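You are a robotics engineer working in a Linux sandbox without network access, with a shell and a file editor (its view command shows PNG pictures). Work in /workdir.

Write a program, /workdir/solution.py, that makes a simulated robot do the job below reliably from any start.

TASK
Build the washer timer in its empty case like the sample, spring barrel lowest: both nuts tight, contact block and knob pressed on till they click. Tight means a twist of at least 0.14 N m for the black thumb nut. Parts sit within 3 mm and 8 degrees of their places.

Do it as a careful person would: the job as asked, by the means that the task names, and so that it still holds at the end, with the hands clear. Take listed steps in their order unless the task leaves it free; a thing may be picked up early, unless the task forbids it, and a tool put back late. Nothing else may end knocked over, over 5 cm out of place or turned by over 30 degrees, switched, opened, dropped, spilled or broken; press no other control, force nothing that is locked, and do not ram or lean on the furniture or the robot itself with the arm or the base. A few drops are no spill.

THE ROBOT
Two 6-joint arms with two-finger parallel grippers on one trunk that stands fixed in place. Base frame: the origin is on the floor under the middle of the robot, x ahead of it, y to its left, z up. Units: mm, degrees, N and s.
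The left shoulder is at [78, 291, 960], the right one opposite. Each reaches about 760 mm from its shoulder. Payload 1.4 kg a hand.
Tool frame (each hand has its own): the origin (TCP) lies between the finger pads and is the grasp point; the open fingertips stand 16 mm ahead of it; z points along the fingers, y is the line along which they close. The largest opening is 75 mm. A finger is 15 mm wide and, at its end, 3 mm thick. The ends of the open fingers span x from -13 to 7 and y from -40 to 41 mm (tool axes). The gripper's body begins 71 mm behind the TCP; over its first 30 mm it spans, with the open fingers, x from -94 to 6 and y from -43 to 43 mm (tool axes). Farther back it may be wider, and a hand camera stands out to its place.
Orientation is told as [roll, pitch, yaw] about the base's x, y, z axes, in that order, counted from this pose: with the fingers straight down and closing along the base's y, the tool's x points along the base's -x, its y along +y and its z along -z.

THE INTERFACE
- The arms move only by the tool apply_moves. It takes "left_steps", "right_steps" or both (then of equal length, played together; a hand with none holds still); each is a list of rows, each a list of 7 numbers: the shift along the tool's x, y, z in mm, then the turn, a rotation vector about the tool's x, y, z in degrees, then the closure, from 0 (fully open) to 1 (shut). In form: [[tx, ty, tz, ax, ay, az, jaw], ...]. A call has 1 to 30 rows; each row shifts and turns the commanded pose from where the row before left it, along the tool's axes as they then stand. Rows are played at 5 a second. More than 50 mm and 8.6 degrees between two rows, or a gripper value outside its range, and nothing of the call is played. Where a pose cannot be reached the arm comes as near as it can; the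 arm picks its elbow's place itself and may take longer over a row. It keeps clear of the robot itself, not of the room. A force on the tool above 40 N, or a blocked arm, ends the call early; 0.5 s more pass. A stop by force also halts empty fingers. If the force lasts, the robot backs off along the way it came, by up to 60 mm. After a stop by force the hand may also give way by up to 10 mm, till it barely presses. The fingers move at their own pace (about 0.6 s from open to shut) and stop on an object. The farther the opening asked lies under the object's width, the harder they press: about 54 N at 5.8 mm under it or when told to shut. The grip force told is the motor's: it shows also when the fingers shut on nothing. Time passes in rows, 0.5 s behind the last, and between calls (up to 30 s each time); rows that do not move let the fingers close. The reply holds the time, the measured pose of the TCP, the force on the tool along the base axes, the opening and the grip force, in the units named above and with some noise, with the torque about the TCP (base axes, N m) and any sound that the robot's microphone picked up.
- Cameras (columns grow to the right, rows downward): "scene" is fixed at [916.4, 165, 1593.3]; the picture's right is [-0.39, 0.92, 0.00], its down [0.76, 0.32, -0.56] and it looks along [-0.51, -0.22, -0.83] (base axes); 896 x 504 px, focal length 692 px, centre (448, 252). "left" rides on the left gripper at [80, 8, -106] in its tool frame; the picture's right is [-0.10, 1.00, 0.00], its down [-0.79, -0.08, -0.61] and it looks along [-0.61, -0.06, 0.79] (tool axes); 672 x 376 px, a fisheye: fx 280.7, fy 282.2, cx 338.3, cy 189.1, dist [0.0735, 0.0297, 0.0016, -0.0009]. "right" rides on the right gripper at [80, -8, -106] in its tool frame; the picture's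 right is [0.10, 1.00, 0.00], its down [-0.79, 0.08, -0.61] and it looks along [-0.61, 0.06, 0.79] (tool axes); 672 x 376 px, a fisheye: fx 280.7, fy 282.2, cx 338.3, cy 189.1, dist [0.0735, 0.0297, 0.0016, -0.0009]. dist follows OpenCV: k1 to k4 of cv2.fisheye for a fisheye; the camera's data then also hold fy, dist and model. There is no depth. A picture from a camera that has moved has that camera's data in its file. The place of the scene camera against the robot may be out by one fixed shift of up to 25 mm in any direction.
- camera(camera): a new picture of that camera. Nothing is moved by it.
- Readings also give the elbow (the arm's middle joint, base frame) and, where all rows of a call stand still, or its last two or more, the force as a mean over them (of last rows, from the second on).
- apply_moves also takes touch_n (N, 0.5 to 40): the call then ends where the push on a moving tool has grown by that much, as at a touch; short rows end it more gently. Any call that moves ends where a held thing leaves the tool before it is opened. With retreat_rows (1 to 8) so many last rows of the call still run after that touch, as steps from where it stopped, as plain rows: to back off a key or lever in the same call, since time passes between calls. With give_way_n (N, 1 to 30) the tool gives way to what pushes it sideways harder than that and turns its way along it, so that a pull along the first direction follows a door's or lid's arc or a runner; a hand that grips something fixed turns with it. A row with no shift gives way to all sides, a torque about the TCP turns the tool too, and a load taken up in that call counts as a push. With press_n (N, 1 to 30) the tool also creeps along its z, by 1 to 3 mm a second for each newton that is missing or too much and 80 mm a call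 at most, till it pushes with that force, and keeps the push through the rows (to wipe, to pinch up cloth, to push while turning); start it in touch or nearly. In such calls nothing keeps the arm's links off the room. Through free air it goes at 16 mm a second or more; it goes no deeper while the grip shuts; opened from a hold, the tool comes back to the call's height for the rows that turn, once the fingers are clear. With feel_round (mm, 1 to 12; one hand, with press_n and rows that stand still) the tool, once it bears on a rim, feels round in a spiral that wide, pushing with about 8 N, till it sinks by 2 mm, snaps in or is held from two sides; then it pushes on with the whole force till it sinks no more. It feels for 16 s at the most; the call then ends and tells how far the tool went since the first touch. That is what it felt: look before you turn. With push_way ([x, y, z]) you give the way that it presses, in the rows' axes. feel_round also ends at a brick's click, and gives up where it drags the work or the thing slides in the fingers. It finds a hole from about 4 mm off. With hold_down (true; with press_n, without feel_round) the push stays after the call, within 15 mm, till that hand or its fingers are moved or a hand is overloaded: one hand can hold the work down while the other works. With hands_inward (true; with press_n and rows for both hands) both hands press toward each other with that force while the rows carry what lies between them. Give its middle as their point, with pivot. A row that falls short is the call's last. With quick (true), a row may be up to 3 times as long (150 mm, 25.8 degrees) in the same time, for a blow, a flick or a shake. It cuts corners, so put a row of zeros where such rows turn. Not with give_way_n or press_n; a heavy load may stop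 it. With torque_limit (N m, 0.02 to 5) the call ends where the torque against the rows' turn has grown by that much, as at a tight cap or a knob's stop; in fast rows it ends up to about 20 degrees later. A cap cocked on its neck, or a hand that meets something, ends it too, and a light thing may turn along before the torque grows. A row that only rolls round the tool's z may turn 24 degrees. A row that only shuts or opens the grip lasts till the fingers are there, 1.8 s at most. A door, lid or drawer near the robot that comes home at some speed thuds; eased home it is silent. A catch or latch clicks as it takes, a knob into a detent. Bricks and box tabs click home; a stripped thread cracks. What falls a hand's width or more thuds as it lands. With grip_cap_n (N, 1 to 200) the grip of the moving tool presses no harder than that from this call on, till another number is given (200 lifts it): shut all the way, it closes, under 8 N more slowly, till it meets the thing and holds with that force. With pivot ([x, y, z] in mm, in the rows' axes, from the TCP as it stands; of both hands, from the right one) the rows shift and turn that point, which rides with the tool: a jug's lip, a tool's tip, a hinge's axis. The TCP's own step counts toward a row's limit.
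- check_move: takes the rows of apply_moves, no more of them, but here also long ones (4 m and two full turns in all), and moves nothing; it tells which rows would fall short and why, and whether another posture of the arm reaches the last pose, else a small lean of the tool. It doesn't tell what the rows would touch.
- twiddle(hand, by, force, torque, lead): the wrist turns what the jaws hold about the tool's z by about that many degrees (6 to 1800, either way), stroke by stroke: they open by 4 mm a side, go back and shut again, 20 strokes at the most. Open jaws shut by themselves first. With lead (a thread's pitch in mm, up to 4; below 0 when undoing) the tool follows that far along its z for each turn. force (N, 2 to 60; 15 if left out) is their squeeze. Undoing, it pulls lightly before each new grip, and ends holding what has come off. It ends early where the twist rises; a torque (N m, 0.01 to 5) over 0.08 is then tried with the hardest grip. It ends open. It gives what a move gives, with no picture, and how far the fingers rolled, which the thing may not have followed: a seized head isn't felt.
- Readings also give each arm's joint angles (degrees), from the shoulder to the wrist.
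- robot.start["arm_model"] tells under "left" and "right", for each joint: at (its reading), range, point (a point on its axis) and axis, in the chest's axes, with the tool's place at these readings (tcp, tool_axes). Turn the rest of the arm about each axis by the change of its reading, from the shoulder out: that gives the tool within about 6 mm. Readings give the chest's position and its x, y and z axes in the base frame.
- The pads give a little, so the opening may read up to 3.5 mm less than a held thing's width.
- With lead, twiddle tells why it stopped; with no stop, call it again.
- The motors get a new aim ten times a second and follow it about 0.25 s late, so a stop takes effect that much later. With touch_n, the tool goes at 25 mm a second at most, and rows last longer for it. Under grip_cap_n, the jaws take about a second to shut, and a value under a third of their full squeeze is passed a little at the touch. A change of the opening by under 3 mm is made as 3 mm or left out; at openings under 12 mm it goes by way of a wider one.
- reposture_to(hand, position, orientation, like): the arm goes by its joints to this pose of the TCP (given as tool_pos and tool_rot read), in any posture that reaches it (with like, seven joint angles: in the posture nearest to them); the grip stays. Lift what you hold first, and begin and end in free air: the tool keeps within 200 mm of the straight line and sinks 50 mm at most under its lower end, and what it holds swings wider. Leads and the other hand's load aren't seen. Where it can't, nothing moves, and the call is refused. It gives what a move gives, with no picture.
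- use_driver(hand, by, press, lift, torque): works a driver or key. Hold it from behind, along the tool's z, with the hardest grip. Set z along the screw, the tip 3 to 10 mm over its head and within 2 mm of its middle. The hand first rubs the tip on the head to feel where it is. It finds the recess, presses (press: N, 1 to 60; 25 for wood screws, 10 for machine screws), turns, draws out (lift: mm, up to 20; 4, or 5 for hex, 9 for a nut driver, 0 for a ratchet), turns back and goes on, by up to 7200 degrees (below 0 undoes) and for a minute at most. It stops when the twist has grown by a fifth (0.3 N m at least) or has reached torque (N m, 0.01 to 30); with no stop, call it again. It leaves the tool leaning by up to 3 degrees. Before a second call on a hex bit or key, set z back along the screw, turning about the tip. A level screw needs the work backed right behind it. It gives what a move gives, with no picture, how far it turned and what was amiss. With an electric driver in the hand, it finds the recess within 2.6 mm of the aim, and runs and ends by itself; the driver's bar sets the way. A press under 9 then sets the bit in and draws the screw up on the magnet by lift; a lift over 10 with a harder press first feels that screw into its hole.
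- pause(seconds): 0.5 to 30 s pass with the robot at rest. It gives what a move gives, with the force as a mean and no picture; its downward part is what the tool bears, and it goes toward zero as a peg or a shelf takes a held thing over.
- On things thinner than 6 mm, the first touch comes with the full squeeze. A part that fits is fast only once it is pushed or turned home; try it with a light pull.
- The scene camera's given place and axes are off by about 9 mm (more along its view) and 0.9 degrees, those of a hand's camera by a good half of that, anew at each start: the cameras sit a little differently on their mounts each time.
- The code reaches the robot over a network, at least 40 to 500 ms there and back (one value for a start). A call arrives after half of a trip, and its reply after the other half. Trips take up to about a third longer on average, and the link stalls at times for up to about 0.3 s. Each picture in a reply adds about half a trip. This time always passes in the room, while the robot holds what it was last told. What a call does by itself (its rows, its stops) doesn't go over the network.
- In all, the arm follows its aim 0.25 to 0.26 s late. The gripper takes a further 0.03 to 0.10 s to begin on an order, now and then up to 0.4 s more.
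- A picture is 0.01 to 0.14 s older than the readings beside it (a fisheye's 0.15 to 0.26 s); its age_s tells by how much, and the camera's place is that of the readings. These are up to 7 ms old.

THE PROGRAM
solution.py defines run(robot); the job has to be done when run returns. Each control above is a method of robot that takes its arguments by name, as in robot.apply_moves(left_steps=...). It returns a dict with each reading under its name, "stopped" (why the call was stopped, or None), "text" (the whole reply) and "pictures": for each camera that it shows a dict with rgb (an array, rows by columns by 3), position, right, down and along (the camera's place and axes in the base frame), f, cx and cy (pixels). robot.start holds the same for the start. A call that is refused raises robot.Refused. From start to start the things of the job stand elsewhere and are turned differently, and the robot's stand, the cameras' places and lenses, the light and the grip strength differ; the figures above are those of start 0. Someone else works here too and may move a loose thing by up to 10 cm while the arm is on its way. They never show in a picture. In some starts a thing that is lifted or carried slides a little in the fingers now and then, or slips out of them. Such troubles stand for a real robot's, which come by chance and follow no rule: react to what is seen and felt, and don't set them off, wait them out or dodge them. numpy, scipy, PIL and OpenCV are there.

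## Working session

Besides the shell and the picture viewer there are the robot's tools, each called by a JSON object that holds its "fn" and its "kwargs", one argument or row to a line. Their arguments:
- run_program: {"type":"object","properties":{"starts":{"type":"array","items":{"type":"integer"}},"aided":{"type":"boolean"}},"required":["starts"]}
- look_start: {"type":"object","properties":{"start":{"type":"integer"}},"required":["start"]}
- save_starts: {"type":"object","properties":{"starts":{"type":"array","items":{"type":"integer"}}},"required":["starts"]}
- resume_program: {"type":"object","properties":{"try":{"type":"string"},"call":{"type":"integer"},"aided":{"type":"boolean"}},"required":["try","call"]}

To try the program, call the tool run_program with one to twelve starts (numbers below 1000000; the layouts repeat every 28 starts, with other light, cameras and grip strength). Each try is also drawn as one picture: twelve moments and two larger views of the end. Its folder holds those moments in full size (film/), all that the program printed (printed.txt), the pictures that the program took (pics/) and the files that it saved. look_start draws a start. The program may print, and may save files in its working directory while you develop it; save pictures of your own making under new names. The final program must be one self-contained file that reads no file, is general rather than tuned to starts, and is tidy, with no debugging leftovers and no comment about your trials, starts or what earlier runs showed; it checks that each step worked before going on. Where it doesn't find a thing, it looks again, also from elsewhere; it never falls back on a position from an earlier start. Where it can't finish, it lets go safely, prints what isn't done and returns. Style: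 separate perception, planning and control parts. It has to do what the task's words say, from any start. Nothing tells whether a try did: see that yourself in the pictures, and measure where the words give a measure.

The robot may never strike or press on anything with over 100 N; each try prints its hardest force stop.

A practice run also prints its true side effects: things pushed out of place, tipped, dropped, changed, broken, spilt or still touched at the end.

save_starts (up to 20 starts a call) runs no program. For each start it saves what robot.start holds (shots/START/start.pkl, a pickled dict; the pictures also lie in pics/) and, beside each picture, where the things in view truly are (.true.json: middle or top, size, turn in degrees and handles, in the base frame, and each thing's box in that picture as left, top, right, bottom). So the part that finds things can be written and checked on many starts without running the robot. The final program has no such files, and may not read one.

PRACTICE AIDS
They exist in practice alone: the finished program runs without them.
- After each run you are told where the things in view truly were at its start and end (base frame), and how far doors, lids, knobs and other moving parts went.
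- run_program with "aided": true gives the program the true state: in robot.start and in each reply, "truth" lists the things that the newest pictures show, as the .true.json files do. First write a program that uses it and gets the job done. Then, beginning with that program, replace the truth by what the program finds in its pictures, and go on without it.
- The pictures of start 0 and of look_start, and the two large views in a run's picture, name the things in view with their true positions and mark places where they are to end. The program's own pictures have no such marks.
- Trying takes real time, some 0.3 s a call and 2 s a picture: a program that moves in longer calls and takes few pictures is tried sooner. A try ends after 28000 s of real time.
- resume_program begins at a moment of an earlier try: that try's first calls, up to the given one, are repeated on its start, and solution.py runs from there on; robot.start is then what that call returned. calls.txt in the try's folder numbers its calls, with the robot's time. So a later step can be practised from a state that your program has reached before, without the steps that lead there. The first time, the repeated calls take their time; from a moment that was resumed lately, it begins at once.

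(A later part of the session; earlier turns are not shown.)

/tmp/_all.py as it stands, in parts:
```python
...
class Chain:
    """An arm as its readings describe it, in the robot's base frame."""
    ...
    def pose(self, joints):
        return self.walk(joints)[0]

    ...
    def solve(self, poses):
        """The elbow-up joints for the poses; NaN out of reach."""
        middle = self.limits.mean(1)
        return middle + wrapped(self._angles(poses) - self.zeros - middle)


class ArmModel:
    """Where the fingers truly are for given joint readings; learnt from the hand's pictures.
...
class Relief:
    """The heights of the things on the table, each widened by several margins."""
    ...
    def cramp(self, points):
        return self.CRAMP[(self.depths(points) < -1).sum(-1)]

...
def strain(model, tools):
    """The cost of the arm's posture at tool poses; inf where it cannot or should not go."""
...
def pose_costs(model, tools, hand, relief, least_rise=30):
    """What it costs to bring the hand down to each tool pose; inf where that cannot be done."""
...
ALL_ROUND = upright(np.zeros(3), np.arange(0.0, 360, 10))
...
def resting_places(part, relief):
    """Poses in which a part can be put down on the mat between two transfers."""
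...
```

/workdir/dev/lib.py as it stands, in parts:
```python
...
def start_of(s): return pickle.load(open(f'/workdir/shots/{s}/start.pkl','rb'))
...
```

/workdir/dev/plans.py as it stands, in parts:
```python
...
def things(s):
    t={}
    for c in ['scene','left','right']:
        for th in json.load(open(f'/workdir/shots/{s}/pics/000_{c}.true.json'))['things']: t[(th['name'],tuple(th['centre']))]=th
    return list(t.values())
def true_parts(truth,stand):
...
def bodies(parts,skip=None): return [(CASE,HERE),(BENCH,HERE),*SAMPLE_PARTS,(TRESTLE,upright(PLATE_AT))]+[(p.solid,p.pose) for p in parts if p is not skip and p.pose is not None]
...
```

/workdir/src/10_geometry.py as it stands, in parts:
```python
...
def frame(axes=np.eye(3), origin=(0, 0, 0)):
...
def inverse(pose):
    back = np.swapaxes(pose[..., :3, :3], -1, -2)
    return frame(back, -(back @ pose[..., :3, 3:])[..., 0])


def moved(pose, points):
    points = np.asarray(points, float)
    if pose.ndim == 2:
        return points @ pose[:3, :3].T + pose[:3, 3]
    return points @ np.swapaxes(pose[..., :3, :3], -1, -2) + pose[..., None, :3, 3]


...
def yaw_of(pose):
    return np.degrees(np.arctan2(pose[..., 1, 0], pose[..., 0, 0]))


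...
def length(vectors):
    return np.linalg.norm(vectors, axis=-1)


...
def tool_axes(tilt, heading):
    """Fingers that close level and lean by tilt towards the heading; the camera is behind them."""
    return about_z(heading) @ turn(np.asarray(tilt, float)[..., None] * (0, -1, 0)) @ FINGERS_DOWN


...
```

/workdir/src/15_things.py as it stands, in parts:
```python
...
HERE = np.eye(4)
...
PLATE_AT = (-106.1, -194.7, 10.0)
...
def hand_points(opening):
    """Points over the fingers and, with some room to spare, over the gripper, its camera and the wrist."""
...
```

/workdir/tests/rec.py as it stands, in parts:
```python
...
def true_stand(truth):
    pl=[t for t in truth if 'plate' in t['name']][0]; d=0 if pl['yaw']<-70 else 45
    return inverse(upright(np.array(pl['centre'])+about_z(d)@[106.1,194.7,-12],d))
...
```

```bash
cd /workdir; cat src/35_planning.py src/50_arm.py
```

```text
# ======================================================================================
# Planning: room for the hand, grips and routes
# ======================================================================================

class Relief:
    """The heights of the things on the table, each widened by several margins."""
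    MARGINS = (1.5, 3, 5, 8, 22)
    CRAMP = np.array([np.inf, 5, 2, 0.7, 0, 0])     # the cost of keeping only so many of the margins
    CORNER, SIZE = np.array([-400, -500]), np.array([700, 1200])
    CLUTTER = Solid([(130, 300, -500, 700, 0, 35, "unknown")])

    def __init__(self, bodies, spared=None):
        """spared is the middle and the radius of a circle that is left out."""
        height = np.full(self.SIZE[::-1], -20, np.float32)
        hulls = [moved(pose, hull) for solid, pose in (*bodies, (self.CLUTTER, HERE)) for hull in solid.hulls()]
        for hull in sorted(hulls, key=lambda points: points[:, 2].max()):
            if hull[:, 2].max() > 0.5:
                cv2.fillConvexPoly(height, cv2.convexHull(self._cells(hull)), float(hull[:, 2].max()))
        if spared is not None:
            cv2.circle(height, self._cells(spared[0]).tolist(), int(spared[1]), -20, -1)
        discs = (cv2.getStructuringElement(cv2.MORPH_ELLIPSE, (2 * int(m) + 1,) * 2) for m in self.MARGINS)
        self.layers = np.stack([cv2.dilate(height, disc) for disc in discs], -1)

    def _cells(self, points):
        return np.clip(np.round(points[..., :2]) - self.CORNER, 0, self.SIZE - 1).astype(np.int32)

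    def depths(self, points):
        """How deep a set of points lies in the things, for each margin."""
        cells = self._cells(points)
        return (self.layers[cells[..., 1], cells[..., 0]] - points[..., 2:].astype(np.float32)).max(-2)

    def cramp(self, points):
        return self.CRAMP[(self.depths(points) < -1).sum(-1)]

    def rise(self, points):
        """How far a set of points has to be raised to move sideways freely."""
        return self.depths(points)[..., -1] + 8


def strain(model, tools):
    """The cost of the arm's posture at tool poses; inf where it cannot or should not go."""
    joints = model.joints_for(tools, rounds=2)
    elbow = joints[..., ELBOW] + min(model.state[model.OFFSET][ELBOW], 0)
    spare = np.minimum(joints - model.chain.limits[:, 0], model.chain.limits[:, 1] - joints).min(-1)
    outriggers = moved(inverse(model.stand) @ tools, [(80, 0, -106), (-44, 0, -166), (-94, 0, -90)])
    off_trunk = (outriggers[..., 0] > 165).all(-1)
    cost = (np.maximum(48 - elbow, 0) / 10) ** 2 + (np.maximum(15 - spare, 0) / 8) ** 2
    cost += ((joints[..., 4] - 90) / 50) ** 2
    return np.where((elbow > 28) & (elbow < 150) & (spare > 5) & off_trunk, cost, np.inf)


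def above_ground(tools, hand):
    """The tool poses, raised where the hand would reach into the mat or the table."""
    lowest = (tools[..., 2:3, :3] @ hand.T).min((-1, -2)) + tools[..., 2, 3]
    return shifted(tools, np.maximum(ground_at(tools[..., :3, 3]) + 0.2 - lowest, 0)[..., None] * UP)


def pose_costs(model, tools, hand, relief, least_rise=30):
    """What it costs to bring the hand down to each tool pose; inf where that cannot be done."""
    flat = tools.reshape(-1, 4, 4)
    costs = np.full(len(flat), np.inf)
    steep = np.flatnonzero(flat[:, 2, 2] < -0.6)
    for k in np.array_split(steep, len(steep) // 600 + 1):
        low = above_ground(flat[k], hand)
        cost = strain(model, low) + np.where(low[:, 2, 3] - flat[k, 2, 3] < 3.5, 0, np.inf)
        k, low, cost = (column[np.isfinite(cost)] for column in (k, low, cost))
        if len(k):
            points = moved(low, hand)
            high = shifted(low, np.maximum(relief.rise(points), least_rise)[:, None] * UP)
            tilt = np.degrees(np.arcsin(-low[:, 2, 0]))
            costs[k] = np.maximum(cost, strain(model, high)) + relief.cramp(points) + ((tilt - 10) / 28) ** 2
    return costs.reshape(tools.shape[:-2])


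@dataclass
class Transfer:
    """One arm takes a part with one grip and puts it somewhere."""
    side: str
    grip: np.ndarray        # the tool in the part's frame
    start: np.ndarray       # the part's poses
    end: np.ndarray
    final: bool             # the end is the part's seat
    cost: float             # of the whole route


ALL_ROUND = upright(np.zeros(3), np.arange(0.0, 360, 10))
LYING = frame(turn((0, 90, 0)), (-15, 0, 6))        # the contact block with its strips up
LEANING = frame(turn((0, 7, 0)), (0, 0, 0.7))       # the same, about to tip onto its foot
TRANSFER_COST = 3.0
FINGER_ROOM = 12.0      # how much wider than a part the fingers open around it


def resting_places(part, relief):
    """Poses in which a part can be put down on the mat between two transfers."""
    grid = np.stack(np.meshgrid(np.arange(-140.0, 50, 10), np.arange(-130.0, 270, 10), 0.0), -1).reshape(-1, 3)
    ring = 24 * ALL_ROUND[::3, :3, 0]
    spots = []
    for spot in grid[relief.depths(grid[:, None] + ring)[:, -1] < 0]:
        if all(length(spot - other) > 45 for other in spots):
            spots.append(spot)
    spots = upright(np.reshape(spots, (-1, 3)))
    if part.round:
        return spots
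    stances = [LYING, LEANING] if part.name == "contact block" else [HERE]
    places = (spots[:, None, None] @ ALL_ROUND[::2, None] @ np.array(stances)).reshape(-1, 4, 4)
    outline = moved(places, part.solid.points[::4])
    return places[(relief.depths(outline)[:, 3] < 0) & (ground_at(outline) == 0).all(-1)]


def plan_transfer(part, models, relief, shunned=()):
    """The first transfer of the cheapest route of a part to its seat; None if there is no route.

    models holds the ArmModel of each side; shunned lists earlier transfers that went wrong.
    """
    hand = hand_points(part.width + FINGER_ROOM)
    turns = ALL_ROUND if part.round else HERE[None]
    sides = list(models)

    def costs_at(places):
        tools = places[:, None, None] @ turns[:, None] @ part.grips
        return np.stack([pose_costs(models[side], tools, hand, relief) for side in sides], 1)

    places = np.array([part.pose, part.seat])
    costs = costs_at(places)    # by place, side, turn and grip
    if not part.round:
        off_middle = length(part.grips[:, :2, 3]) / 30
        costs[1] += off_middle ** 2 + np.where(np.abs(part.grips[:, :2, 1]).max(1) > 0.99, 0, np.inf)
    for transfer in shunned:
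        for place, failed in enumerate((transfer.start, transfer.end)):
            off = step_of(inverse(failed @ transfer.grip) @ places[place] @ turns[:, None] @ part.grips)
            costs[place, sides.index(transfer.side)] += 3 * np.exp(-(length(off) / 25) ** 2)
    if min(lean_of(part.pose), abs(lean_of(part.pose) - 90)) > 3.5:
        direct = np.inf
    else:
        direct = costs.min(2).sum(0).min()
    if direct > TRANSFER_COST + 2:
        rests = resting_places(part, relief)
        rests = rests[length(step_of(inverse(part.pose) @ rests)) > 15]
        places, costs = np.concatenate([places, rests]), np.concatenate([costs, costs_at(rests)])

    best = costs.min(2)
    to_go = np.where(np.arange(len(places)) == 1, 0, np.inf)
    for _ in range(3):
        onward = (best + to_go[:, None, None]).min(0)
        to_go = np.minimum(to_go, (best + onward).min((1, 2)) + TRANSFER_COST)
    totals = best[0] + best + to_go[:, None, None] + TRANSFER_COST
    totals[0], totals[1] = np.inf, totals[1] + (0 if np.isfinite(direct) else np.inf)
    if not np.isfinite(totals.min()):
        return None
    place, side, grip = np.unravel_index(totals.argmin(), totals.shape)
    start, end = (places[k] @ turns[costs[k, side, :, grip].argmin()] for k in (0, place))
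    return Transfer(sides[side], part.grips[grip], start, end, place == 1, totals.min())
# ======================================================================================
# Control: one arm with its gripper and camera
# ======================================================================================

class Trouble(Exception):
    """A step did not go as planned."""


def read_pose(reply, side):
    axes = Rotation.from_euler("xyz", reply[f"{side}_tool_rot"], degrees=True).as_matrix()
    return frame(axes @ FINGERS_DOWN, reply[f"{side}_tool_pos"])


class Arm:
    """Moves an arm through the friction of its joints.

    A joint trails its aim by a lag that depends on the way it runs. The aims are set that much ahead,
    and the lags are learnt from where the joints come to rest.
    """
    LAG = np.array([0.7, 1.4, 0.95, 0.9, 0.9, 0.85])
    FLEX = np.array([0.08, 0.07, 0.04, 0.15, 0.08, 0.13])     # reading ahead of the link, per degree of lag
    PLAY = np.array([0.17, 0, 0, 0, 0.08, 0])                 # the same, by backlash
    STIFFNESS = np.array([1400.0, 1400, 1400, 175, 175, 175])  # N mm per degree of lag
    PARKED = np.array([-55.0, -5, 95, 70, 90, 0])

    def __init__(self, robot, side):
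        start = robot.start
        self.robot, self.side = robot, side
        self.chain = Chain(start["arm_model"][side], np.round(start["chest position"], -1))
        self.model = None
        self.told_mount = inverse(read_pose(start, side)) @ Picture(start["pictures"][side]).told
        self.mount = self.told_mount
        self.lag = np.array([-self.LAG, self.LAG])
        self.closure = 0.0
        self.aim = None
        self._read(start)

    # -- readings

    def _set_joints(self, read):
        lag = np.zeros(6) if self.aim is None else self.aim - read
        self.read_joints = read
        self.joints = read - self.FLEX * lag - self.PLAY * np.tanh(lag / 0.12)

    def _read(self, reply):
        self._set_joints(self.chain.solve(read_pose(reply, self.side)))
        self.reply, self.opening = reply, reply[f"{self.side}_width"]

    @property
    def tool(self):
        return self.model.tool(self.joints)

    def miss(self, goal, point=FINGERTIP):
        """From a point of the tool to where it would be at the goal."""
        return moved(goal, point) - moved(self.tool, point)

    # -- commands

    def _rows(self, aims):
        poses = self.chain.pose(np.vstack([self.aim, aims]))
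        return step_of(inverse(poses[:-1]) @ poses[1:])

    def _cut(self, aims, longest):
        """The aims with more put in between wherever a row would be too long."""
        for _ in range(4):
            rows = self._rows(aims)
            cuts = 1 + (np.maximum(length(rows[:, :3]) / 48, length(rows[:, 3:]) / 8.3) / longest).astype(int)
            aims = np.vstack([np.linspace(a, b, n + 1)[1:] for a, b, n in zip([self.aim, *aims], aims, cuts)])
        return aims

    def send(self, steps, aim, **options):
        """Plays steps of the commanded pose, which end at the aim (None if that is not known)."""
        rows = [[*map(float, step), self.closure] for step in steps]
        reply = self.robot.apply_moves(**{f"{self.side}_steps": rows}, **options)
        self.aim = None if reply["stopped"] else aim
        self._read(reply)
        return not reply["stopped"]

    def play(self, aims, **options):
        """Commands a list of joint aims; tells whether all were played."""
        aims = self._cut(np.array(aims), 3 if options.get("quick") else 1)
        batches = (aims[k:k + 30] for k in range(0, len(aims), 30))
        return all(self.send(self._rows(batch), batch[-1], **options) for batch in batches)

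    def take_command(self):
        """Sets the aim to where the arm stands, if it is not known."""
        if self.aim is None:
            aim = self.joints + self.lag.mean(0)
            pose = self.chain.pose(aim)
            angles = Rotation.from_matrix(pose[:3, :3] @ FINGERS_DOWN).as_euler("xyz", degrees=True)
            reply = self.robot.reposture_to(hand=self.side, position=pose[:3, 3].tolist(),
                                            orientation=angles.tolist(), like=np.insert(aim, 2, 0).tolist())
            self.aim = aim
            self._read(reply)

    def aims_for(self, path):
        """The aims that run the joints along a path, and the way in which each joint runs last."""
        self.take_command()
        aims, before, way = [], self.joints, np.zeros(6)
        lag = np.clip(self.aim - self.joints, *self.lag)
        for joints in path:
            running = np.abs(joints - before) > 0.03
            way = np.where(running, np.sign(joints - before), way)
            lag = np.where(running, np.where(way > 0, self.lag[1], self.lag[0]), lag)
            if not aims and np.abs(before + lag - self.aim).max() > 0.3:
                aims.append(before + lag)
            aims.append(joints + lag)
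            before = np.where(running, joints, before)
        return np.array(aims), way

    def follow(self, path, free=True, **options):
        """Runs the joints along a path; free says that nothing should be in the way."""
        start = self.joints
        aims, way = self.aims_for(path)
        done = self.play([*aims, aims[-1]], **options)
        if free:
            short = path[-1] - self.joints
            if not done or np.abs(short).max() > 3:
                self.aim = None
                raise Trouble(f"the {self.side} arm did not get where it was sent")
            lesson = np.clip(short, -0.6, 0.6) * (way * (path[-1] - start) > 0.6)
            self.lag += lesson * np.where([way < 0, way > 0], 0.4, 0.1)
        return done

    def line(self, goal, pace):
        """Joints along the straight way to a tool pose, slowing down towards its end."""
        step = step_of(inverse(self.tool) @ goal)
        count = int(np.ceil(max(length(step[:3]), 4 * length(step[3:])) / pace)) + 1
        share = 1 - np.linspace(1, 0, count + 1)[1:] ** 1.4
        return self.model.joints_for(between(self.tool, goal, share))

    def glide(self, goal, pace=12.0, **options):
        return self.follow(self.line(goal, pace), **options)

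    def swing(self, joints, pace=5.0):
        """Goes to a posture through free air."""
        count = int(np.ceil(np.abs(joints - self.joints).max() / pace)) + 2
        share = (1 - np.cos(np.linspace(0, np.pi, count + 1)[1:, None])) / 2
        return self.follow(self.joints + share * (joints - self.joints))

    def park(self):
        """Gets out of the other arm's way."""
        if np.abs(self.joints - self.PARKED).max() > 5:
            self.swing(self.PARKED)

    def rates(self, point):
        """How a point of the tool moves per degree of each joint, one row a joint."""
        poses = self.model.tool(self.joints + np.vstack([np.zeros(6), 0.01 * np.eye(6)]))
        places = moved(poses, [point])[:, 0]
        return (places[1:] - places[0]) / 0.01

    def trim(self, point, target, tolerance=0.5, tries=3):
        """Brings a point of the tool over a target with the wrist alone, whose joints take the finest steps."""
        for _ in range(tries):
            miss = (target - moved(self.tool, point))[:2]
            if length(miss) < tolerance:
                break
            rates = self.rates(point)[3:5, :2]
            step = np.linalg.solve(rates @ rates.T + 0.1 * np.eye(2), rates @ miss)
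            step[np.abs(step) * length(rates) < 0.6 * tolerance] = 0
            self.follow(self.joints + np.outer([0.6, 1], np.r_[0, 0, 0, step, 0]))
        return length((target - moved(self.tool, point))[:2])

    def load(self, point, force):
        """The lags with which the joints press a point of the tool with a force."""
        return np.degrees(self.rates(point) @ force) / self.STIFFNESS * (1 + self.FLEX)

    def set_opening(self, opening, **options):
        self.closure = float(np.clip(1 - opening / FULL_OPENING, 0, 1))
        self.send(np.zeros((1, 6)), self.aim, **options)

    # -- the camera

    def snap(self):
        """A picture of the hand's camera."""
        picture = Picture(self.robot.camera(camera=self.side)["pictures"][self.side])
        self._set_joints(self.chain.solve(picture.told @ inverse(self.told_mount)))
        picture.joints, picture.opening = self.joints, self.opening
        return picture

    def pose_picture(self, picture):
        picture.pose = self.model.tool(picture.joints) @ self.mount
        picture.hidden[:] = 0
        picture.hide_hand(self.mount, picture.opening)

    def camera_doubt(self, joints):
        to_camera = adjoint(inverse(self.mount))
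        return to_camera @ self.model.doubt_at(joints) @ to_camera.T

    def learn(self, picture, fit):
        to_camera = adjoint(inverse(self.mount))
        self.model.learn(picture.joints, fit.pose @ inverse(self.mount), to_camera.T @ fit.information @ to_camera)
        picture.pose = self.model.tool(picture.joints) @ self.mount
```

```bash
cd /workdir; cat tests/rec.py tests/common.py tests/t5.py dev/lib.py dev/plans.py dev/fake.py dev/replay.py
```

```text
import pickle, time
np.set_printoptions(suppress=True,precision=2,linewidth=200)
class Rec:
    def __init__(s,robot,start=None):
        s.robot=robot; s.start=start or robot.start; s.Refused=robot.Refused; s.log=[]; s.truth=robot.start.get('truth'); s.t=0
    def __getattr__(s,name):
        f=getattr(s.robot,name)
        def call(**kw):
            r=f(**kw); s.log.append((name,kw,{k:v for k,v in r.items() if k!='pictures'},{c:{k:(v if k!='rgb' else cv2.imencode('.png',v)[1]) for k,v in p.items()} for c,p in (r.get('pictures') or {}).items()}))
            s.truth=r.get('truth') or s.truth; s.t=r.get('time_s',s.t)
            return r
        return call
    def save(s): pickle.dump(dict(start=s.start,log=s.log),open('log.pkl','wb'))
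def extra(r):
    return [l for l in r['text'].split('\n') if l and not l.startswith(('left_','right_','time','chest','right joints','left joints','truth','stops so far'))]
def true_stand(truth):
    pl=[t for t in truth if 'plate' in t['name']][0]; d=0 if pl['yaw']<-70 else 45
    return inverse(upright(np.array(pl['centre'])+about_z(d)@[106.1,194.7,-12],d))
def true_pose(truth,name,stand,k=0):
    t=[t for t in truth if name in t['name']][k]
    return stand@upright([*t['centre'][:2],t['foot_top_z'][0]],t['yaw'])
def dump_state(obj,path,robot):
    class P(pickle.Pickler):
        def persistent_id(s,o):
            if o is robot: return ('robot',)
            if isinstance(o,type) and globals().get(o.__name__) is o: return ('cls',o.__name__)
    with open(path,'wb') as f: P(f).dump(obj)
def load_state(path,robot):
    class U(pickle.Unpickler):
        def persistent_load(s,k): return robot if k[0]=='robot' else globals()[k[1]]
    return U(open(path,'rb')).load()
PARTS=dict(barrel=stack(3.5,(18.6,12,'grey'),(7.2,17,'grey')),white=stack(1.65,(13.95,4,'white'),(6.37,14,'white')),yellow=stack(1.65,(16.95,4,'yellow'),(6.37,14,'yellow')),
 blue=stack(1.65,(18.95,4,'blue'),(6.37,14,'blue')),brass=stack(3.7,(23,4,'brass'),(7.4,10,'brass')),cam=stack(3.5,(11.5,8,'red')),nut=stack(3.3,(10,12,'black')),knob=stack(0,(15.75,17,'cream')))
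TEETH=dict(white=2.2,yellow=2.2,blue=2.2,brass=2.2,cam=4)
def hold(tilt,heading,tip_z):
    axes=tool_axes(tilt,heading); back=np.interp(tilt,(0,20),(3.5,1.5))
    return frame(axes,about_z(heading)@(-back,0,tip_z)-axes@(4.5,0,15.7))
def locate(arm,pic,others=(),wide=False):
    arm.pose_picture(pic); doubt=arm.camera_doubt(pic.joints); pred=pic.pose
    if wide: pic.pose=search_camera(pic,doubt); doubt=spread(5,1.5)
    fit=fit_camera(pic,doubt,others,(8,5,3,2,1.5) if wide else (5,3,2,1.5))
    if fit.support>.3 and fit.count>40: arm.learn(pic,fit)
    return f'cam {fit.support:.2f}/{fit.count} '+str(moved(pic.pose@inverse(arm.mount),FINGERTIP)-moved(pred@inverse(arm.mount),FINGERTIP))
def view(arm,target,dist,el,heading):
    axes=tool_axes(52.3-el,heading); cam=axes@arm.mount[:3,:3]
    return frame(axes,np.array(target)-dist*cam[:,2]-axes@arm.mount[:3,3])
def goto(arm,T):
    q,miss=arm.model.joints_for(T); assert miss<.1 and q[2]>25,(q,miss)
    arm.swing(q)
def report(arm,goal,tag):
    r=arm.reply; print(f'  {tag} t={r["time_s"]} miss',arm.miss(goal),'F',r[arm.side+'_force'],'w',arm.opening,r[arm.side+'_grasp_force'],*extra(r))
def setup(R,side,stand,heads=(0,-35,35)):
    arm=Arm(R,side); arm.model=ArmModel(arm.chain,stand); pics=[]
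    h0=yaw_of(frame(origin=(0,0,0))); sh=moved(stand,arm.chain.points[0]); h0=np.degrees(np.arctan2(-sh[1],-sh[0]))
    for k,h in enumerate(heads):
        goto(arm,view(arm,(0,-20,15),290-25*k,52-8*k,h0+h)); pics.append(arm.snap())
    f=fit_mount(pics,arm.told_mount); arm.mount=f.pose; print('mount',step_of(inverse(arm.told_mount)@f.pose),f.support)
    for k,p in enumerate(pics): print(locate(arm,p,wide=k<2))
    return arm

def pick(arm,name,pose,tilt,heading,tip,width,world):
    G=hold(tilt,heading,tip); solid=PARTS[name]; pose=upright(pose[:3,3]); te=TEETH.get(name,0)
    goto(arm,raised(pose@G,85)); arm.glide(raised(pose@G,20),pace=20)
    p=arm.snap(); c=locate(arm,p); f=fit_thing(p,solid,pose,spread(3,1),world,(8,5,3,2,1.5),te); print(name,c,'part',f.pose[:3,3]-pose[:3,3],round(f.support,2),f.count)
    pose=upright(f.pose[:3,3]); arm.closure=1-min(75,width+12)/75
    arm.glide(raised(pose@G,8)); e=arm.trim(FINGERTIP,moved(pose@G,FINGERTIP),1); arm.glide(raised(pose@G,-4),pace=5,free=False); report(arm,pose@G,f'trim {e:.1f} down')
    p=arm.snap(); arm.pose_picture(p); f=fit_thing(p,solid,pose,spread(1.5,1),world,(3,2,1.5),te); print('  part',f.pose[:3,3]-pose[:3,3],round(f.support,2),f.count)
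    pose=upright(f.pose[:3,3]); arm.set_opening(0); report(arm,pose@G,'shut')
    held=inverse(arm.tool)@pose; print('  held',held[:3,3],'planned',inverse(G)[:3,3]); held[1,3]=0
    arm.glide(raised(arm.tool,90),pace=25,free=False)
    return held
def refit(arm,name,held,world,doubt=1.):
    p=arm.snap(); c=locate(arm,p,world+[(PARTS[name],arm.tool@held)])
    f=fit_thing(p,PARTS[name],arm.tool@held,spread(doubt,1),world+[(CASE,np.eye(4))],(3,2,1.5),TEETH.get(name,0))
    return f,c
PARTS['knob']=stack(0,(15.6,16.5,'cream'),(13.6,18.6,'cream'))
PARTS['plate']=Solid([(-20,20,-71,71,0,4,'clear')])
def block_solid():
    boxes=[(-6,6,-14,14,0,30,'brown')]
    for y in (-8.5,0,8.5): boxes+=[(-6.3,-5.9,y-2.3,y+2.3,10,30.3,'brass'),(-6.3,6,y-2.3,y+2.3,29.9,30.3,'brass')]
    return Solid(boxes,spacing=1.5)
PARTS['contact']=block_solid()
def descend(arm,pt,target,depth,round_=True):
    """joints that take the point over the target and then down"""
    rates=arm.rates(pt); miss=target-moved(arm.tool,pt)
    n=arm.model.stand[:3,:3]@arm.chain.walk(arm.joints)[1][1]
    use=[1,2,3]; side=miss@n; r6=rates[5]@n
    if round_ and abs(r6)>.35 and abs(side/r6)<5: use.append(5)
    elif abs(side)>.5: use.append(4)
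    axes=arm.chain.walk(arm.joints)[1]@arm.model.stand[:3,:3].T
    A=np.vstack([rates.T,axes@n])[:,use]; P=np.linalg.pinv(A)
    first=np.zeros(6); first[use]=P@np.r_[miss,0]; down=np.zeros(6); down[use]=P@np.r_[0,0,-1,0]; down[4:]=0
    lat=np.zeros(6); lat[4:]=first[4:]
    return [arm.joints+lat+.3*(first-lat),arm.joints+lat+.7*(first-lat),arm.joints+first]+[arm.joints+first+down*d for d in np.linspace(0,depth,5)[1:]]
def peck(arm,name,held,seat,top,world,pt=None,depth=8,tries=8,round_=True):
    goal=seat@inverse(held); up=top-seat[2,3]; pt=held[:3,3] if pt is None else pt; tgt=moved(goal,pt)+UP*up
    for k in range(tries):
        t0=arm.robot.t; arm.glide(raised(goal,up+4),pace=8)
        if k%3==0:
            f,c=refit(arm,name,held,world); print(name,c,'heldfit',step_of(inverse(arm.tool@held)@f.pose),round(f.support,2),f.count)
        e0=step_of(inverse(raised(seat,up))@arm.tool@held)
        arm.follow(descend(arm,pt,tgt,depth,round_),free=False); e=step_of(inverse(raised(seat,up))@arm.tool@held)
        print('  peck',e0,'->',e,'F',arm.reply[arm.side+'_force'],round(arm.robot.t-t0,1),*extra(arm.reply))
        if e[2]<-2.5: return True
        arm.glide(raised(goal,up+14),pace=8,free=False)
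def truth_of(arm,name):
    return [(moved(arm.model.stand,x['centre']),np.array(x['foot_top_z'])-738,x['tilt'],x['yaw']) for x in arm.robot.truth if name in x['name']]
def run(robot):
    R=Rec(robot); arm,start=load_state('/workdir/dev/st.pkl',R); R.start=start; arm.aim=None; arm.closure=1-36/75; arm._read(robot.start)
    try:
        stud=np.array([0,-60,0.]); G=hold(0,0,5.5); pt=inverse(G)[:3,3]; z=57
        def pose(h,z): return upright(stud+UP*z,h)@G
        def arc(h0,h1,z,step=8):
            hs=np.linspace(h0,h1,int(np.ceil(abs(h1-h0)/step))+1); qs=[arm.joints]
            for h in hs: qs.append(arm.model.joints_for(pose(h,z),qs[-1])[0])
            return np.array(qs[2:])
        def now(): return yaw_of(arm.tool@inverse(G))
        def say(tag):
            r=arm.reply; print(tag,'t',R.t,'at',moved(arm.tool,pt)-stud,round(now(),1),'lag',arm.aim-arm.joints if arm.aim is not None else None,'F',r['right_force'],'M',r['right_wrist_torque'],arm.opening,r['right_grasp_force'],*extra(r))
        arm.follow(arc(110,100,z),free=False); arm.follow(arc(100,110,z),free=False)
        for k,(cap,span) in enumerate([(8,180),(8,180),(8,90),(15,90),(25,60),(40,40),(200,30)]):
            arm.set_opening(0,grip_cap_n=cap); say(f'cap {cap} shut')
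            n=3
            for j in range(n):
                arm.follow(arc(110-span*j/n,110-span*(j+1)/n,z,16 if k<2 else 6),free=False,quick=k<2); say('   turn')
            arm.set_opening(40); arm.follow(arc(110-span,110,z,16),free=False,quick=True); arm.snap(); t=truth_of(arm,'nut')[0]; print('   ',t,truth_of(arm,'plate')[0][1:3])
    finally: R.save()
"""dev: load the source parts as one namespace"""
import glob,sys,pickle,json,os,time
_src=''.join(open(f).read() for f in sorted(glob.glob('/workdir/src/[0-9]*.py')))
open('/tmp/_all.py','w').write(_src)
exec(compile(_src,'/tmp/_all.py','exec'))
np.set_printoptions(suppress=True,precision=2,linewidth=200)
def start_of(s): return pickle.load(open(f'/workdir/shots/{s}/start.pkl','rb'))
def rpy2R(r): return Rotation.from_euler('xyz',r,degrees=True).as_matrix()@FINGERS_DOWN
def read_pose(r,h): return frame(rpy2R(r[h+'_tool_rot']),r[h+'_tool_pos'])
def draw(pic,pts=(),scale=2,box=None,im=None,col=(255,0,0),g=0.8,r=14):
    H,W=pic.image.shape[:2]; box=np.array(box if box is not None else (0,0,W,H)).astype(int)
    if im is None:
        M=np.array([[scale,0,(0.5-box[0])*scale-.5],[0,scale,(0.5-box[1])*scale-.5]],float)
        im=cv2.warpAffine((255*pic.image**g).astype(np.uint8),M,(int((box[2]-box[0])*scale),int((box[3]-box[1])*scale)),flags=cv2.INTER_CUBIC)
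    for u in pts:
        q=(u-box[:2]+.5)*scale-.5
        if np.abs(q).max()<5000: cv2.circle(im,(int(round(q[0]*16)),int(round(q[1]*16))),r,col,-1,cv2.LINE_AA,4)
    return im
def sheet(ims,cols,path='/workdir/v/a.png'):
    h=max(i.shape[0] for i in ims); w=max(i.shape[1] for i in ims); n=-(-len(ims)//cols)
    out=np.zeros((n*h,cols*w,3),np.uint8)
    for k,i in enumerate(ims): out[k//cols*h:k//cols*h+i.shape[0],k%cols*w:k%cols*w+i.shape[1]]=i
    cv2.imwrite(path,out[...,::-1])
def label(im,t): cv2.putText(im,str(t),(3,13),cv2.FONT_HERSHEY_SIMPLEX,.45,(255,0,255),1,cv2.LINE_AA); return im
def load(run):
    L=pickle.load(open(f'/workdir/runs/{run}/log.pkl','rb'))
    for n,kw,r,ps in L['log']:
        for p in ps.values(): p['enc']=p['rgb']
    return L
def picture_of(p): return Picture({**p,'rgb':cv2.imdecode(p['enc'],1)})
from lib import *
exec(open('/workdir/tests/rec.py').read())
def things(s):
    t={}
    for c in ['scene','left','right']:
        for th in json.load(open(f'/workdir/shots/{s}/pics/000_{c}.true.json'))['things']: t[(th['name'],tuple(th['centre']))]=th
    return list(t.values())
def true_parts(truth,stand):
    parts=timer_parts(); nuts=0
    for p in parts:
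        ts=[t for t in truth if p.name in t['name']]; k=0
        if p.name=='thumb nut': k=nuts; nuts+=1
        if k>=len(ts): continue
        t=ts[k]; c=np.array(t['centre']); p.tilt=t.get('tilt',0)
        if p.name=='contact block': p.pose=stand@upright([*c[:2],c[2]-6],t['yaw']+BY)@LYING
        elif p.name=='top plate': p.pose=stand@upright([*c[:2],t['foot_top_z'][0]],t['yaw']+90)
        else: p.pose=stand@upright([*c[:2],t['foot_top_z'][0]],t['yaw'])
    return parts
BY=-90
def bodies(parts,skip=None): return [(CASE,HERE),(BENCH,HERE),*SAMPLE_PARTS,(TRESTLE,upright(PLATE_AT))]+[(p.solid,p.pose) for p in parts if p is not skip and p.pose is not None]
def desc(T): return f'{np.degrees(np.arcsin(-T[2,0])):.0f}/{np.degrees(np.arctan2(T[1,1],T[0,1]))-90:.0f}'
if __name__=='__main__':
  for s in map(int,sys.argv[1:]):
    S=start_of(s); truth=things(s); stand=true_stand(truth); parts=true_parts(truth,stand)
    models={h:ArmModel(Chain(S['arm_model'][h],np.array([0,0,960.])),stand) for h in ('left','right')}
    out=[]; t0=time.time()
    for p in parts:
        if p.pose is None: out.append(p.name[:5]+' ?'); p.pose=p.seat; continue
        o=p.name[:5]
        for n in range(5):
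            rel=Relief(bodies(parts,p),(p.seat[:3,3],p.width/2-1) if p.round else None); tr=plan_transfer(p,models,rel)
            if tr is None: o+=' NONE'; break
            o+=f' {tr.side[0].upper()}{tr.cost:.0f}'+(f'[{desc(tr.start@tr.grip)}>{desc(tr.end@tr.grip)}]' if not p.round or tr.final else '')+(f'y{tr.grip[1,3]:.0f}' if 'plate' in p.name else '')
            p.pose=tr.end if abs(lean_of(tr.end)-7)>1 else upright(tr.end[:3,3]*(1,1,0),yaw_of(tr.end))
            if tr.final: break
        p.pose=p.seat; out.append(o)
    print(s,inverse(stand)[:2,3].round(),f'{time.time()-t0:.0f}s',' | '.join(out),flush=True)
"""dev: a crude offline robot that only catches programming errors"""
import sys,os,json,pickle,numpy as np
sys.path.insert(0,'/workdir'); import solution as S
from scipy.spatial.transform import Rotation as Ro
class Fake:
    class Refused(Exception): pass
    def __init__(s,n):
        s.start=pickle.load(open(f'/workdir/shots/{n}/start.pkl','rb')); s.r={k:v for k,v in s.start.items() if k!='pictures'}
        s.start['truth']=json.load(open(f'/workdir/shots/{n}/pics/000_scene.true.json'))['things']
        s.ch={h:S.Chain(s.start['arm_model'][h],np.array([0,0,960.])) for h in ('left','right')}
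        s.T={h:S.read_pose(s.r,h) for h in s.ch}; s.q={h:np.array(s.r[h+'_joint angles'])[S.REAL_JOINTS] for h in s.ch}; s.qc={h:q.copy() for h,q in s.q.items()}
        s.M={h:S.inverse(s.T[h])@S.Picture(s.start['pictures'][h]).told for h in s.ch}; s.r['stopped']=None; s.r['text']=''
    def _go(s,h):
        s.qc[h]=s.ch[h].solve(s.T[h],s.qc[h])[0]; s.q[h]=np.clip(s.q[h],s.qc[h]-S.Arm.LAG,s.qc[h]+S.Arm.LAG); T=s.ch[h].pose(s.q[h])
        s.r[h+'_tool_pos']=T[:3,3].round(1).tolist(); s.r[h+'_tool_rot']=Ro.from_matrix(T[:3,:3]@S.FINGERS_DOWN).as_euler('xyz',degrees=True).round(1).tolist(); s.r[h+'_joint angles']=np.insert(s.q[h],2,0).tolist(); s.r['time_s']=round(s.r['time_s']+.2,1)
    def apply_moves(s,left_steps=None,right_steps=None,**k):
        for h,rows in (('left',left_steps),('right',right_steps)):
            for r in rows or []:
                assert len(rows)<=30 and np.linalg.norm(r[:3])<=50 and np.linalg.norm(r[3:6])<=8.6,r
                s.T[h]=s.T[h]@S.nudge(r[:6]); s._go(h); s.r[h+'_width']=max(12,75*(1-r[6]))
        s.r['time_s']+=.7; return dict(s.r)
    def reposture_to(s,hand,position,orientation,like=None):
        s.T[hand]=S.frame(Ro.from_euler('xyz',orientation,degrees=True).as_matrix()@S.FINGERS_DOWN,position); s._go(hand); return dict(s.r)
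    def twiddle(s,**k): return dict(s.r)
    def pause(s,**k): return dict(s.r)
    def check_move(s,**k): return dict(s.r)
    def camera(s,camera):
        p=dict(s.start['pictures'][camera])
        if camera!='scene':
            T=s.ch[camera].pose(s.q[camera])@s.M[camera]; p.update(position=T[:3,3],right=T[:3,0],down=T[:3,1],along=T[:3,2]); p['rgb']=p['rgb']*0
        return dict(pictures={camera:p},text='',stopped=None)
os.makedirs('/tmp/fk',exist_ok=True); os.chdir('/tmp/fk'); S.run(Fake(int(sys.argv[1])))
"""dev: rebuilds arm model & picture poses from a log (joints from picture.told)"""
from lib import *
exec(open('/workdir/tests/rec.py').read()); exec(open('/workdir/tests/common.py').read())
def replay(run,side='right'):
    L=load(run); st=L['start']; stand=true_stand(st['truth'])
    class Rb: start=st
    arm=Arm(Rb,side); arm.model=ArmModel(arm.chain,stand); out={}; q=arm.joints; w=75
    for i,(n,kw,r,ps) in enumerate(L['log']):
        if n=='camera' and side in ps:
            p=picture_of(ps[side]); p.joints=arm.chain.solve(p.told@inverse(arm.told_mount)); p.opening=w; p.truth=r.get('truth'); out[i]=p
        elif side+'_width' in r: q=np.array(r[side+'_joint angles'])[REAL_JOINTS]; w=r[side+'_width']
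    P=list(out.values()); arm.mount=fit_mount(P[:3],arm.told_mount).pose
    for k,p in enumerate(P): p.msg=locate(arm,p,wide=k<2)
    return arm,out,stand,L
```

View /workdir/start0/pics/000_scene.png

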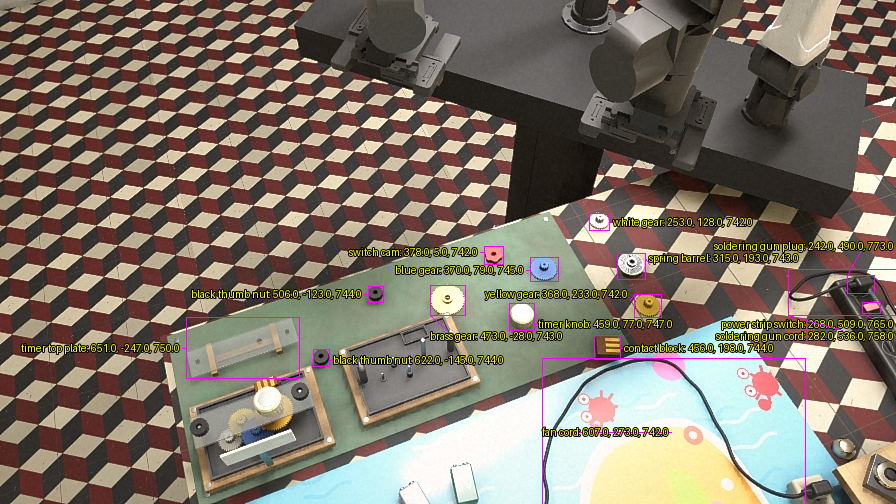

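```bash
cd /workdir/dev; cat > dbg1.py <<'EOF'
from plans import *
s=int(sys.argv[1]); idx=int(sys.argv[2])
S=start_of(s); truth=things(s); stand=true_stand(truth); parts=true_parts(truth,stand)
models={h:ArmModel(Chain(S['arm_model'][h],np.array([0,0,960.])),stand) for h in ('left','right')}
for p in parts[:idx]: p.pose=p.seat
p=parts[idx]; print(p.name,p.pose[:3,3],moved(inverse(stand),p.pose[:3,3]),yaw_of(p.pose),'case',inverse(stand)[:3,3])
rel=Relief(bodies(parts,p),(p.seat[:3,3],p.width/2-1) if p.round else None)
hand=hand_points(p.width+12); turns=ALL_ROUND if p.round else HERE[None]
for nm,pl in (('start',p.pose),('seat',p.seat)):
  for h,m in models.items():
    tools=pl@turns[:,None]@p.grips
    c=pose_costs(m,tools,hand,rel); st=strain(m,tools.reshape(-1,4,4)); cr=rel.cramp(moved(tools.reshape(-1,4,4),hand))
    print(nm,h,'finite',np.isfinite(c).sum(),'min',c.min().round(1),'strain ok',np.isfinite(st).sum(),st.min().round(1),'cramp ok',np.isfinite(cr).sum(), 'grips',np.flatnonzero(np.isfinite(c.min(0))))
r=resting_places(p,rel); print(len(r),np.unique(r[:,:2,3].round(),axis=0))
EOF
python3 dbg1.py 0 7; python3 dbg1.py 5 7; python3 dbg1.py 5 5; python3 dbg1.py 21 8
```

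```text
top plate [-106.1 -194.7   10. ] [ 651. -247.  748.] -5.81353709964777e-16 case [588.35 -34.3  738.  ]
start left finite 0 min inf strain ok 0 inf cramp ok 144 grips []
start right finite 22 min 0.8 strain ok 24 0.1 cramp ok 144 grips [10 11 21 22 23 33 34 35 43 44 45 46 47 57 58 59 66 67 68 69 70 71]
seat left finite 24 min 0.3 strain ok 26 0.0 cramp ok 138 grips [10 11 21 22 23 32 33 34 35 43 44 45 46 47 55 56 57 58 59 67 68 69 70 71]
seat right finite 1 min 3.1 strain ok 2 1.0 cramp ok 138 grips [71]
36 [[-140.  130.]
 [-140.  210.]
 [-110.   90.]
 [-110.  170.]
 [ -80.  130.]
 [ -70.  200.]
 [ -30.  230.]
 [  40.  210.]]
top plate [-106.1 -194.7   10. ] [ 687. -141.  748.] -5.81353709964777e-16 case [624.35  71.7  738.  ]
start left finite 0 min inf strain ok 0 inf cramp ok 144 grips []
start right finite 1 min 3.7 strain ok 1 1.7 cramp ok 144 grips [71]
seat left finite 26 min 0.3 strain ok 28 0.0 cramp ok 138 grips [10 11 21 22 23 32 33 34 35 42 43 44 45 46 47 55 56 57 58 59 66 67 68 69 70 71]
seat right finite 0 min inf strain ok 0 inf cramp ok 138 grips []
50 [[-140.  -20.]
 [-140.   60.]
 [-140.  120.]
 [-110.  -60.]
 [-110.   20.]
 [-100.   90.]
 [ -70.  130.]
 [ -20.  130.]
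 [ -10.  180.]
 [ -10.  230.]
 [  40.  180.]]
switch cam [-41.05 -97.12   0.  ] [664. -26. 738.] -149.00000000000003 case [624.35  71.7  738.  ]
start left finite 0 min inf strain ok 0 inf cramp ok 30 grips []
start right finite 0 min inf strain ok 5 0.1 cramp ok 30 grips []
seat left finite 40 min 0.5 strain ok 48 0.0 cramp ok 418 grips [ 8  9 10 11]
seat right finite 2 min 4.3 strain ok 3 1.5 cramp ok 418 grips [11]
13 [[-140.  -80.]
 [-140.    0.]
 [-140.   80.]
 [-110.  -40.]
 [-110.   40.]
 [-100.  110.]
 [ -50.  130.]
 [ -20.  240.]
 [ -10.  180.]
 [   0.  130.]
 [  30.  210.]
 [  30.  260.]
 [  40.  160.]]
thumb nut [  9.9 -93.7   0. ] [ 352. -484.  738.] 62.0 case [ 342.1 -390.3  738. ]
start left finite 0 min inf strain ok 0 inf cramp ok 0 grips []
start right finite 0 min inf strain ok 257 0.0 cramp ok 0 grips []
seat left finite 0 min inf strain ok 0 inf cramp ok 422 grips []
seat right finite 251 min 0.0 strain ok 251 0.0 cramp ok 422 grips [ 0  1  2  3  4  5  6  7  8  9 10 11]
19 [[-140. -100.]
 [-140.  -20.]
 [-140.   60.]
 [-140.  120.]
 [-140.  200.]
 [-140.  250.]
 [-110.  -60.]
 [-110.   20.]
 [-110.  160.]
 [-100.   90.]
 [ -90.  220.]
 [ -70.  130.]
 [ -60.  180.]
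 [ -40.  230.]
 [ -20.  130.]
 [ -10.  180.]
 [  10.  230.]
 [  30.  130.]
 [  40.  180.]]
```

```bash
cd /workdir/dev; cat > dbg2.py <<'EOF'
from plans import *
S=start_of(5); ch=Chain(S['arm_model']['right'],np.array([0,0,960.]))
print(ch.links,ch.limits,ch.zeros,ch.wrist,ch.points)
for z in (745,800,850):
  for tilt in (0,15,30,45,55,65,75):
    rs=np.arange(300,800,2.); T=frame(tool_axes(tilt,0.),np.c_[78+rs,-291+0*rs,z+0*rs]); q=ch.solve(T)
    o=[]
    for e in (48,28,20,10):
        ok=q[:,2]>e; o.append(rs[ok].max() if ok.any() else 0)
    k=np.flatnonzero(q[:,2]>28)[-1]
    print(z,tilt,o,q[k])
for s in range(28):
    truth=things(s); stand=true_stand(truth); parts=true_parts(truth,stand); B=inverse(stand)
    d=lambda p: min(length((moved(B,p)-(78,y,0))[:2]) for y in (291,-291))
    print(s,B[:2,3].round(),'case %.0f plate %.0f'%(d([0,0,0]),d(PLATE_AT)),[int(d(p.pose[:3,3])) for p in parts if p.pose is not None])
EOF
python3 dbg2.py
```

```text
(np.complex128(20.05242616812397+40.89999999999998j), np.float64(264.01086839705624), np.float64(252.20867202350541), np.complex128(0.037697831841447954+74.02928373585983j)) [[-148.  173.]
 [ -88.  118.]
 [   2.  175.]
 [ -88.   88.]
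 [   2.  178.]
 [-118.  118.]] [  -0.    -90.    -13.76 -256.23    0.      0.  ] [ -43.95    0.01 -166.28] [[  60.  -300.   919.1]
 [  78.9 -306.7  960. ]
 [ 108.  -317.  1222.2]
 [ 345.6 -401.5 1218.3]
 [ 381.4 -414.2 1143.5]
 [ 343.5 -400.8 1109. ]]
745 0 [np.float64(450.0), np.float64(468.0), np.float64(472.0), np.float64(472.0)] [ 0.97 78.92 30.63 70.44 90.    0.97]
745 15 [np.float64(514.0), np.float64(532.0), np.float64(536.0), np.float64(536.0)] [ 0.94 78.92 29.9  56.17 90.24  0.9 ]
745 30 [np.float64(576.0), np.float64(596.0), np.float64(598.0), np.float64(600.0)] [ 0.91 81.31 28.1  40.59 90.45  0.78]
745 45 [np.float64(632.0), np.float64(652.0), np.float64(656.0), np.float64(656.0)] [ 0.89 83.9  29.45 21.64 90.62  0.62]
745 55 [np.float64(664.0), np.float64(684.0), np.float64(686.0), np.float64(688.0)] [ 0.87 87.49 28.33  9.17 90.71  0.5 ]
745 65 [np.float64(688.0), np.float64(708.0), np.float64(710.0), np.float64(712.0)] [ 0.87 91.21 28.21 -4.42 90.79  0.36]
745 75 [np.float64(702.0), np.float64(722.0), np.float64(726.0), np.float64(726.0)] [  0.87  94.74  29.56 -19.31  90.84   0.22]
800 0 [np.float64(444.0), np.float64(462.0), np.float64(466.0), np.float64(466.0)] [ 0.99 72.51 31.04 76.45 90.    0.98]
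800 15 [np.float64(506.0), np.float64(526.0), np.float64(530.0), np.float64(530.0)] [ 0.95 72.77 29.79 62.44 90.24  0.91]
800 30 [np.float64(572.0), np.float64(590.0), np.float64(594.0), np.float64(594.0)] [ 0.92 73.99 30.39 45.62 90.46  0.79]
800 45 [np.float64(632.0), np.float64(650.0), np.float64(654.0), np.float64(654.0)] [ 0.89 77.31 30.31 27.38 90.63  0.63]
800 55 [np.float64(666.0), np.float64(684.0), np.float64(688.0), np.float64(688.0)] [ 0.87 80.17 30.71 14.12 90.71  0.5 ]
800 65 [np.float64(694.0), np.float64(712.0), np.float64(716.0), np.float64(716.0)] [ 0.86 84.23 29.84  0.93 90.78  0.36]
800 75 [np.float64(712.0), np.float64(730.0), np.float64(734.0), np.float64(734.0)] [  0.86  87.73  31.16 -13.89  90.83   0.22]
850 0 [np.float64(432.0), np.float64(452.0), np.float64(456.0), np.float64(456.0)] [ 1.   67.19 30.22 82.59 90.    1.  ]
850 15 [np.float64(496.0), np.float64(516.0), np.float64(518.0), np.float64(520.0)] [ 0.97 67.75 28.38 68.87 90.25  0.93]
850 30 [np.float64(562.0), np.float64(580.0), np.float64(584.0), np.float64(586.0)] [ 0.93 67.9  31.14 50.96 90.46  0.81]
850 45 [np.float64(624.0), np.float64(644.0), np.float64(648.0), np.float64(648.0)] [ 0.9  72.07 29.49 33.44 90.63  0.63]
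850 55 [np.float64(662.0), np.float64(680.0), np.float64(684.0), np.float64(684.0)] [ 0.88 74.41 30.97 19.62 90.72  0.5 ]
850 65 [np.float64(692.0), np.float64(712.0), np.float64(714.0), np.float64(716.0)] [ 0.86 79.13 28.81  7.06 90.78  0.36]
850 75 [np.float64(716.0), np.float64(734.0), np.float64(738.0), np.float64(738.0)] [ 0.86 82.87 29.59 -7.46 90.82  0.22]
0 [588. -34.] case 571 plate 575 [256, 239, 295, 360, 474, 414, 398, 574, 459, 563, 436]
1 [553.   2.] case 556 plate 544 [404, 374, 462, 253, 212, 354, 485, 543, 270, 530, 341]
2 [553. 143.] case 498 plate 582 [387, 251, 184, 361, 273, 539, 503, 581, 421, 486, 216]
3 [552. 141.] case 498 plate 580 [439, 289, 194, 351, 253, 388, 280, 579, 372, 512, 336]
4 [588. 108.] case 542 plate 602 [314, 292, 529, 309, 428, 219, 351, 602, 395, 628, 448]
5 [624.  72.] case 589 plate 627 [221, 315, 451, 543, 417, 643, 379, 627, 371, 314, 262]
6 [588.  37.] case 570 plate 584 [473, 279, 413, 341, 405, 464, 513, 584, 473, 572, 281]
7 [518.  37.] case 509 plate 516 [379, 191, 310, 125, 316, 234, 448, 515, 486, 320, 377]
8 [ 392. -290.] case 314 plate 284 [315, 246, 388, 372, 330, 381, 203, 284, 229, 334, 240]
9 [550.  72.] case 521 plate 556 [192, 263, 587, 406, 416, 277, 277, 555, 301, 378, 327]
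10 [553. -69.] case 525 plate 538 [475, 254, 365, 335, 424, 443, 490, 538, 351, 385, 579]
11 [482.   2.] case 497 plate 474 [269, 376, 374, 296, 297, 129, 193, 473, 371, 238, 191]
12 [553. -69.] case 525 plate 538 [400, 244, 281, 454, 577, 370, 413, 538, 467, 295, 416]
13 [553.  72.] case 523 plate 559 [215, 464, 227, 285, 371, 425, 396, 558, 354, 477, 436]
14 [588. 108.] case 542 plate 602 [554, 328, 468, 283, 401, 315, 388, 602, 276, 641, 334]
15 [492. -90.] case 460 plate 308 [550, 458, 397, 376, 431, 433, 464, 308, 488, 337, 386]
16 [482.   2.] case 497 plate 474 [518, 282, 504, 164, 381, 434, 165, 473, 424, 364, 270]
17 [492. -90.] case 460 plate 308 [338, 466, 410, 373, 490, 304, 509, 308, 386, 422, 371]
18 [482.   2.] case 497 plate 474 [392, 154, 283, 281, 210, 450, 338, 473, 317, 434, 389]
19 [492. -90.] case 460 plate 308 [444, 417, 464, 509, 482, 385, 331, 308, 368, 358, 294]
20 [ 588. -104.] case 543 plate 574 [302, 396, 396, 434, 488, 479, 501, 573, 395, 563, 237]
21 [ 342. -390.] case 282 plate 334 [238, 336, 345, 268, 343, 186, 241, 333, 335, 349, 388]
22 [553.  73.] case 523 plate 559 [534, 393, 353, 336, 168, 437, 328, 558, 215, 455, 266]
23 [ 392. -290.] case 314 plate 284 [282, 365, 327, 376, 306, 211, 447, 284, 256, 236, 307]
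24 [ 392. -290.] case 314 plate 284 [429, 241, 306, 394, 418, 302, 317, 284, 337, 195, 304]
25 [518.  37.] case 509 plate 516 [430, 338, 618, 203, 349, 454, 105, 515, 281, 427, 311]
26 [ 344. -390.] case 284 plate 335 [168, 286, 230, 259, 349, 123, 165, 334, 241, 297, 344]
27 [553.   2.] case 556 plate 544 [405, 339, 422, 341, 229, 466, 268, 543, 368, 475, 297]
```

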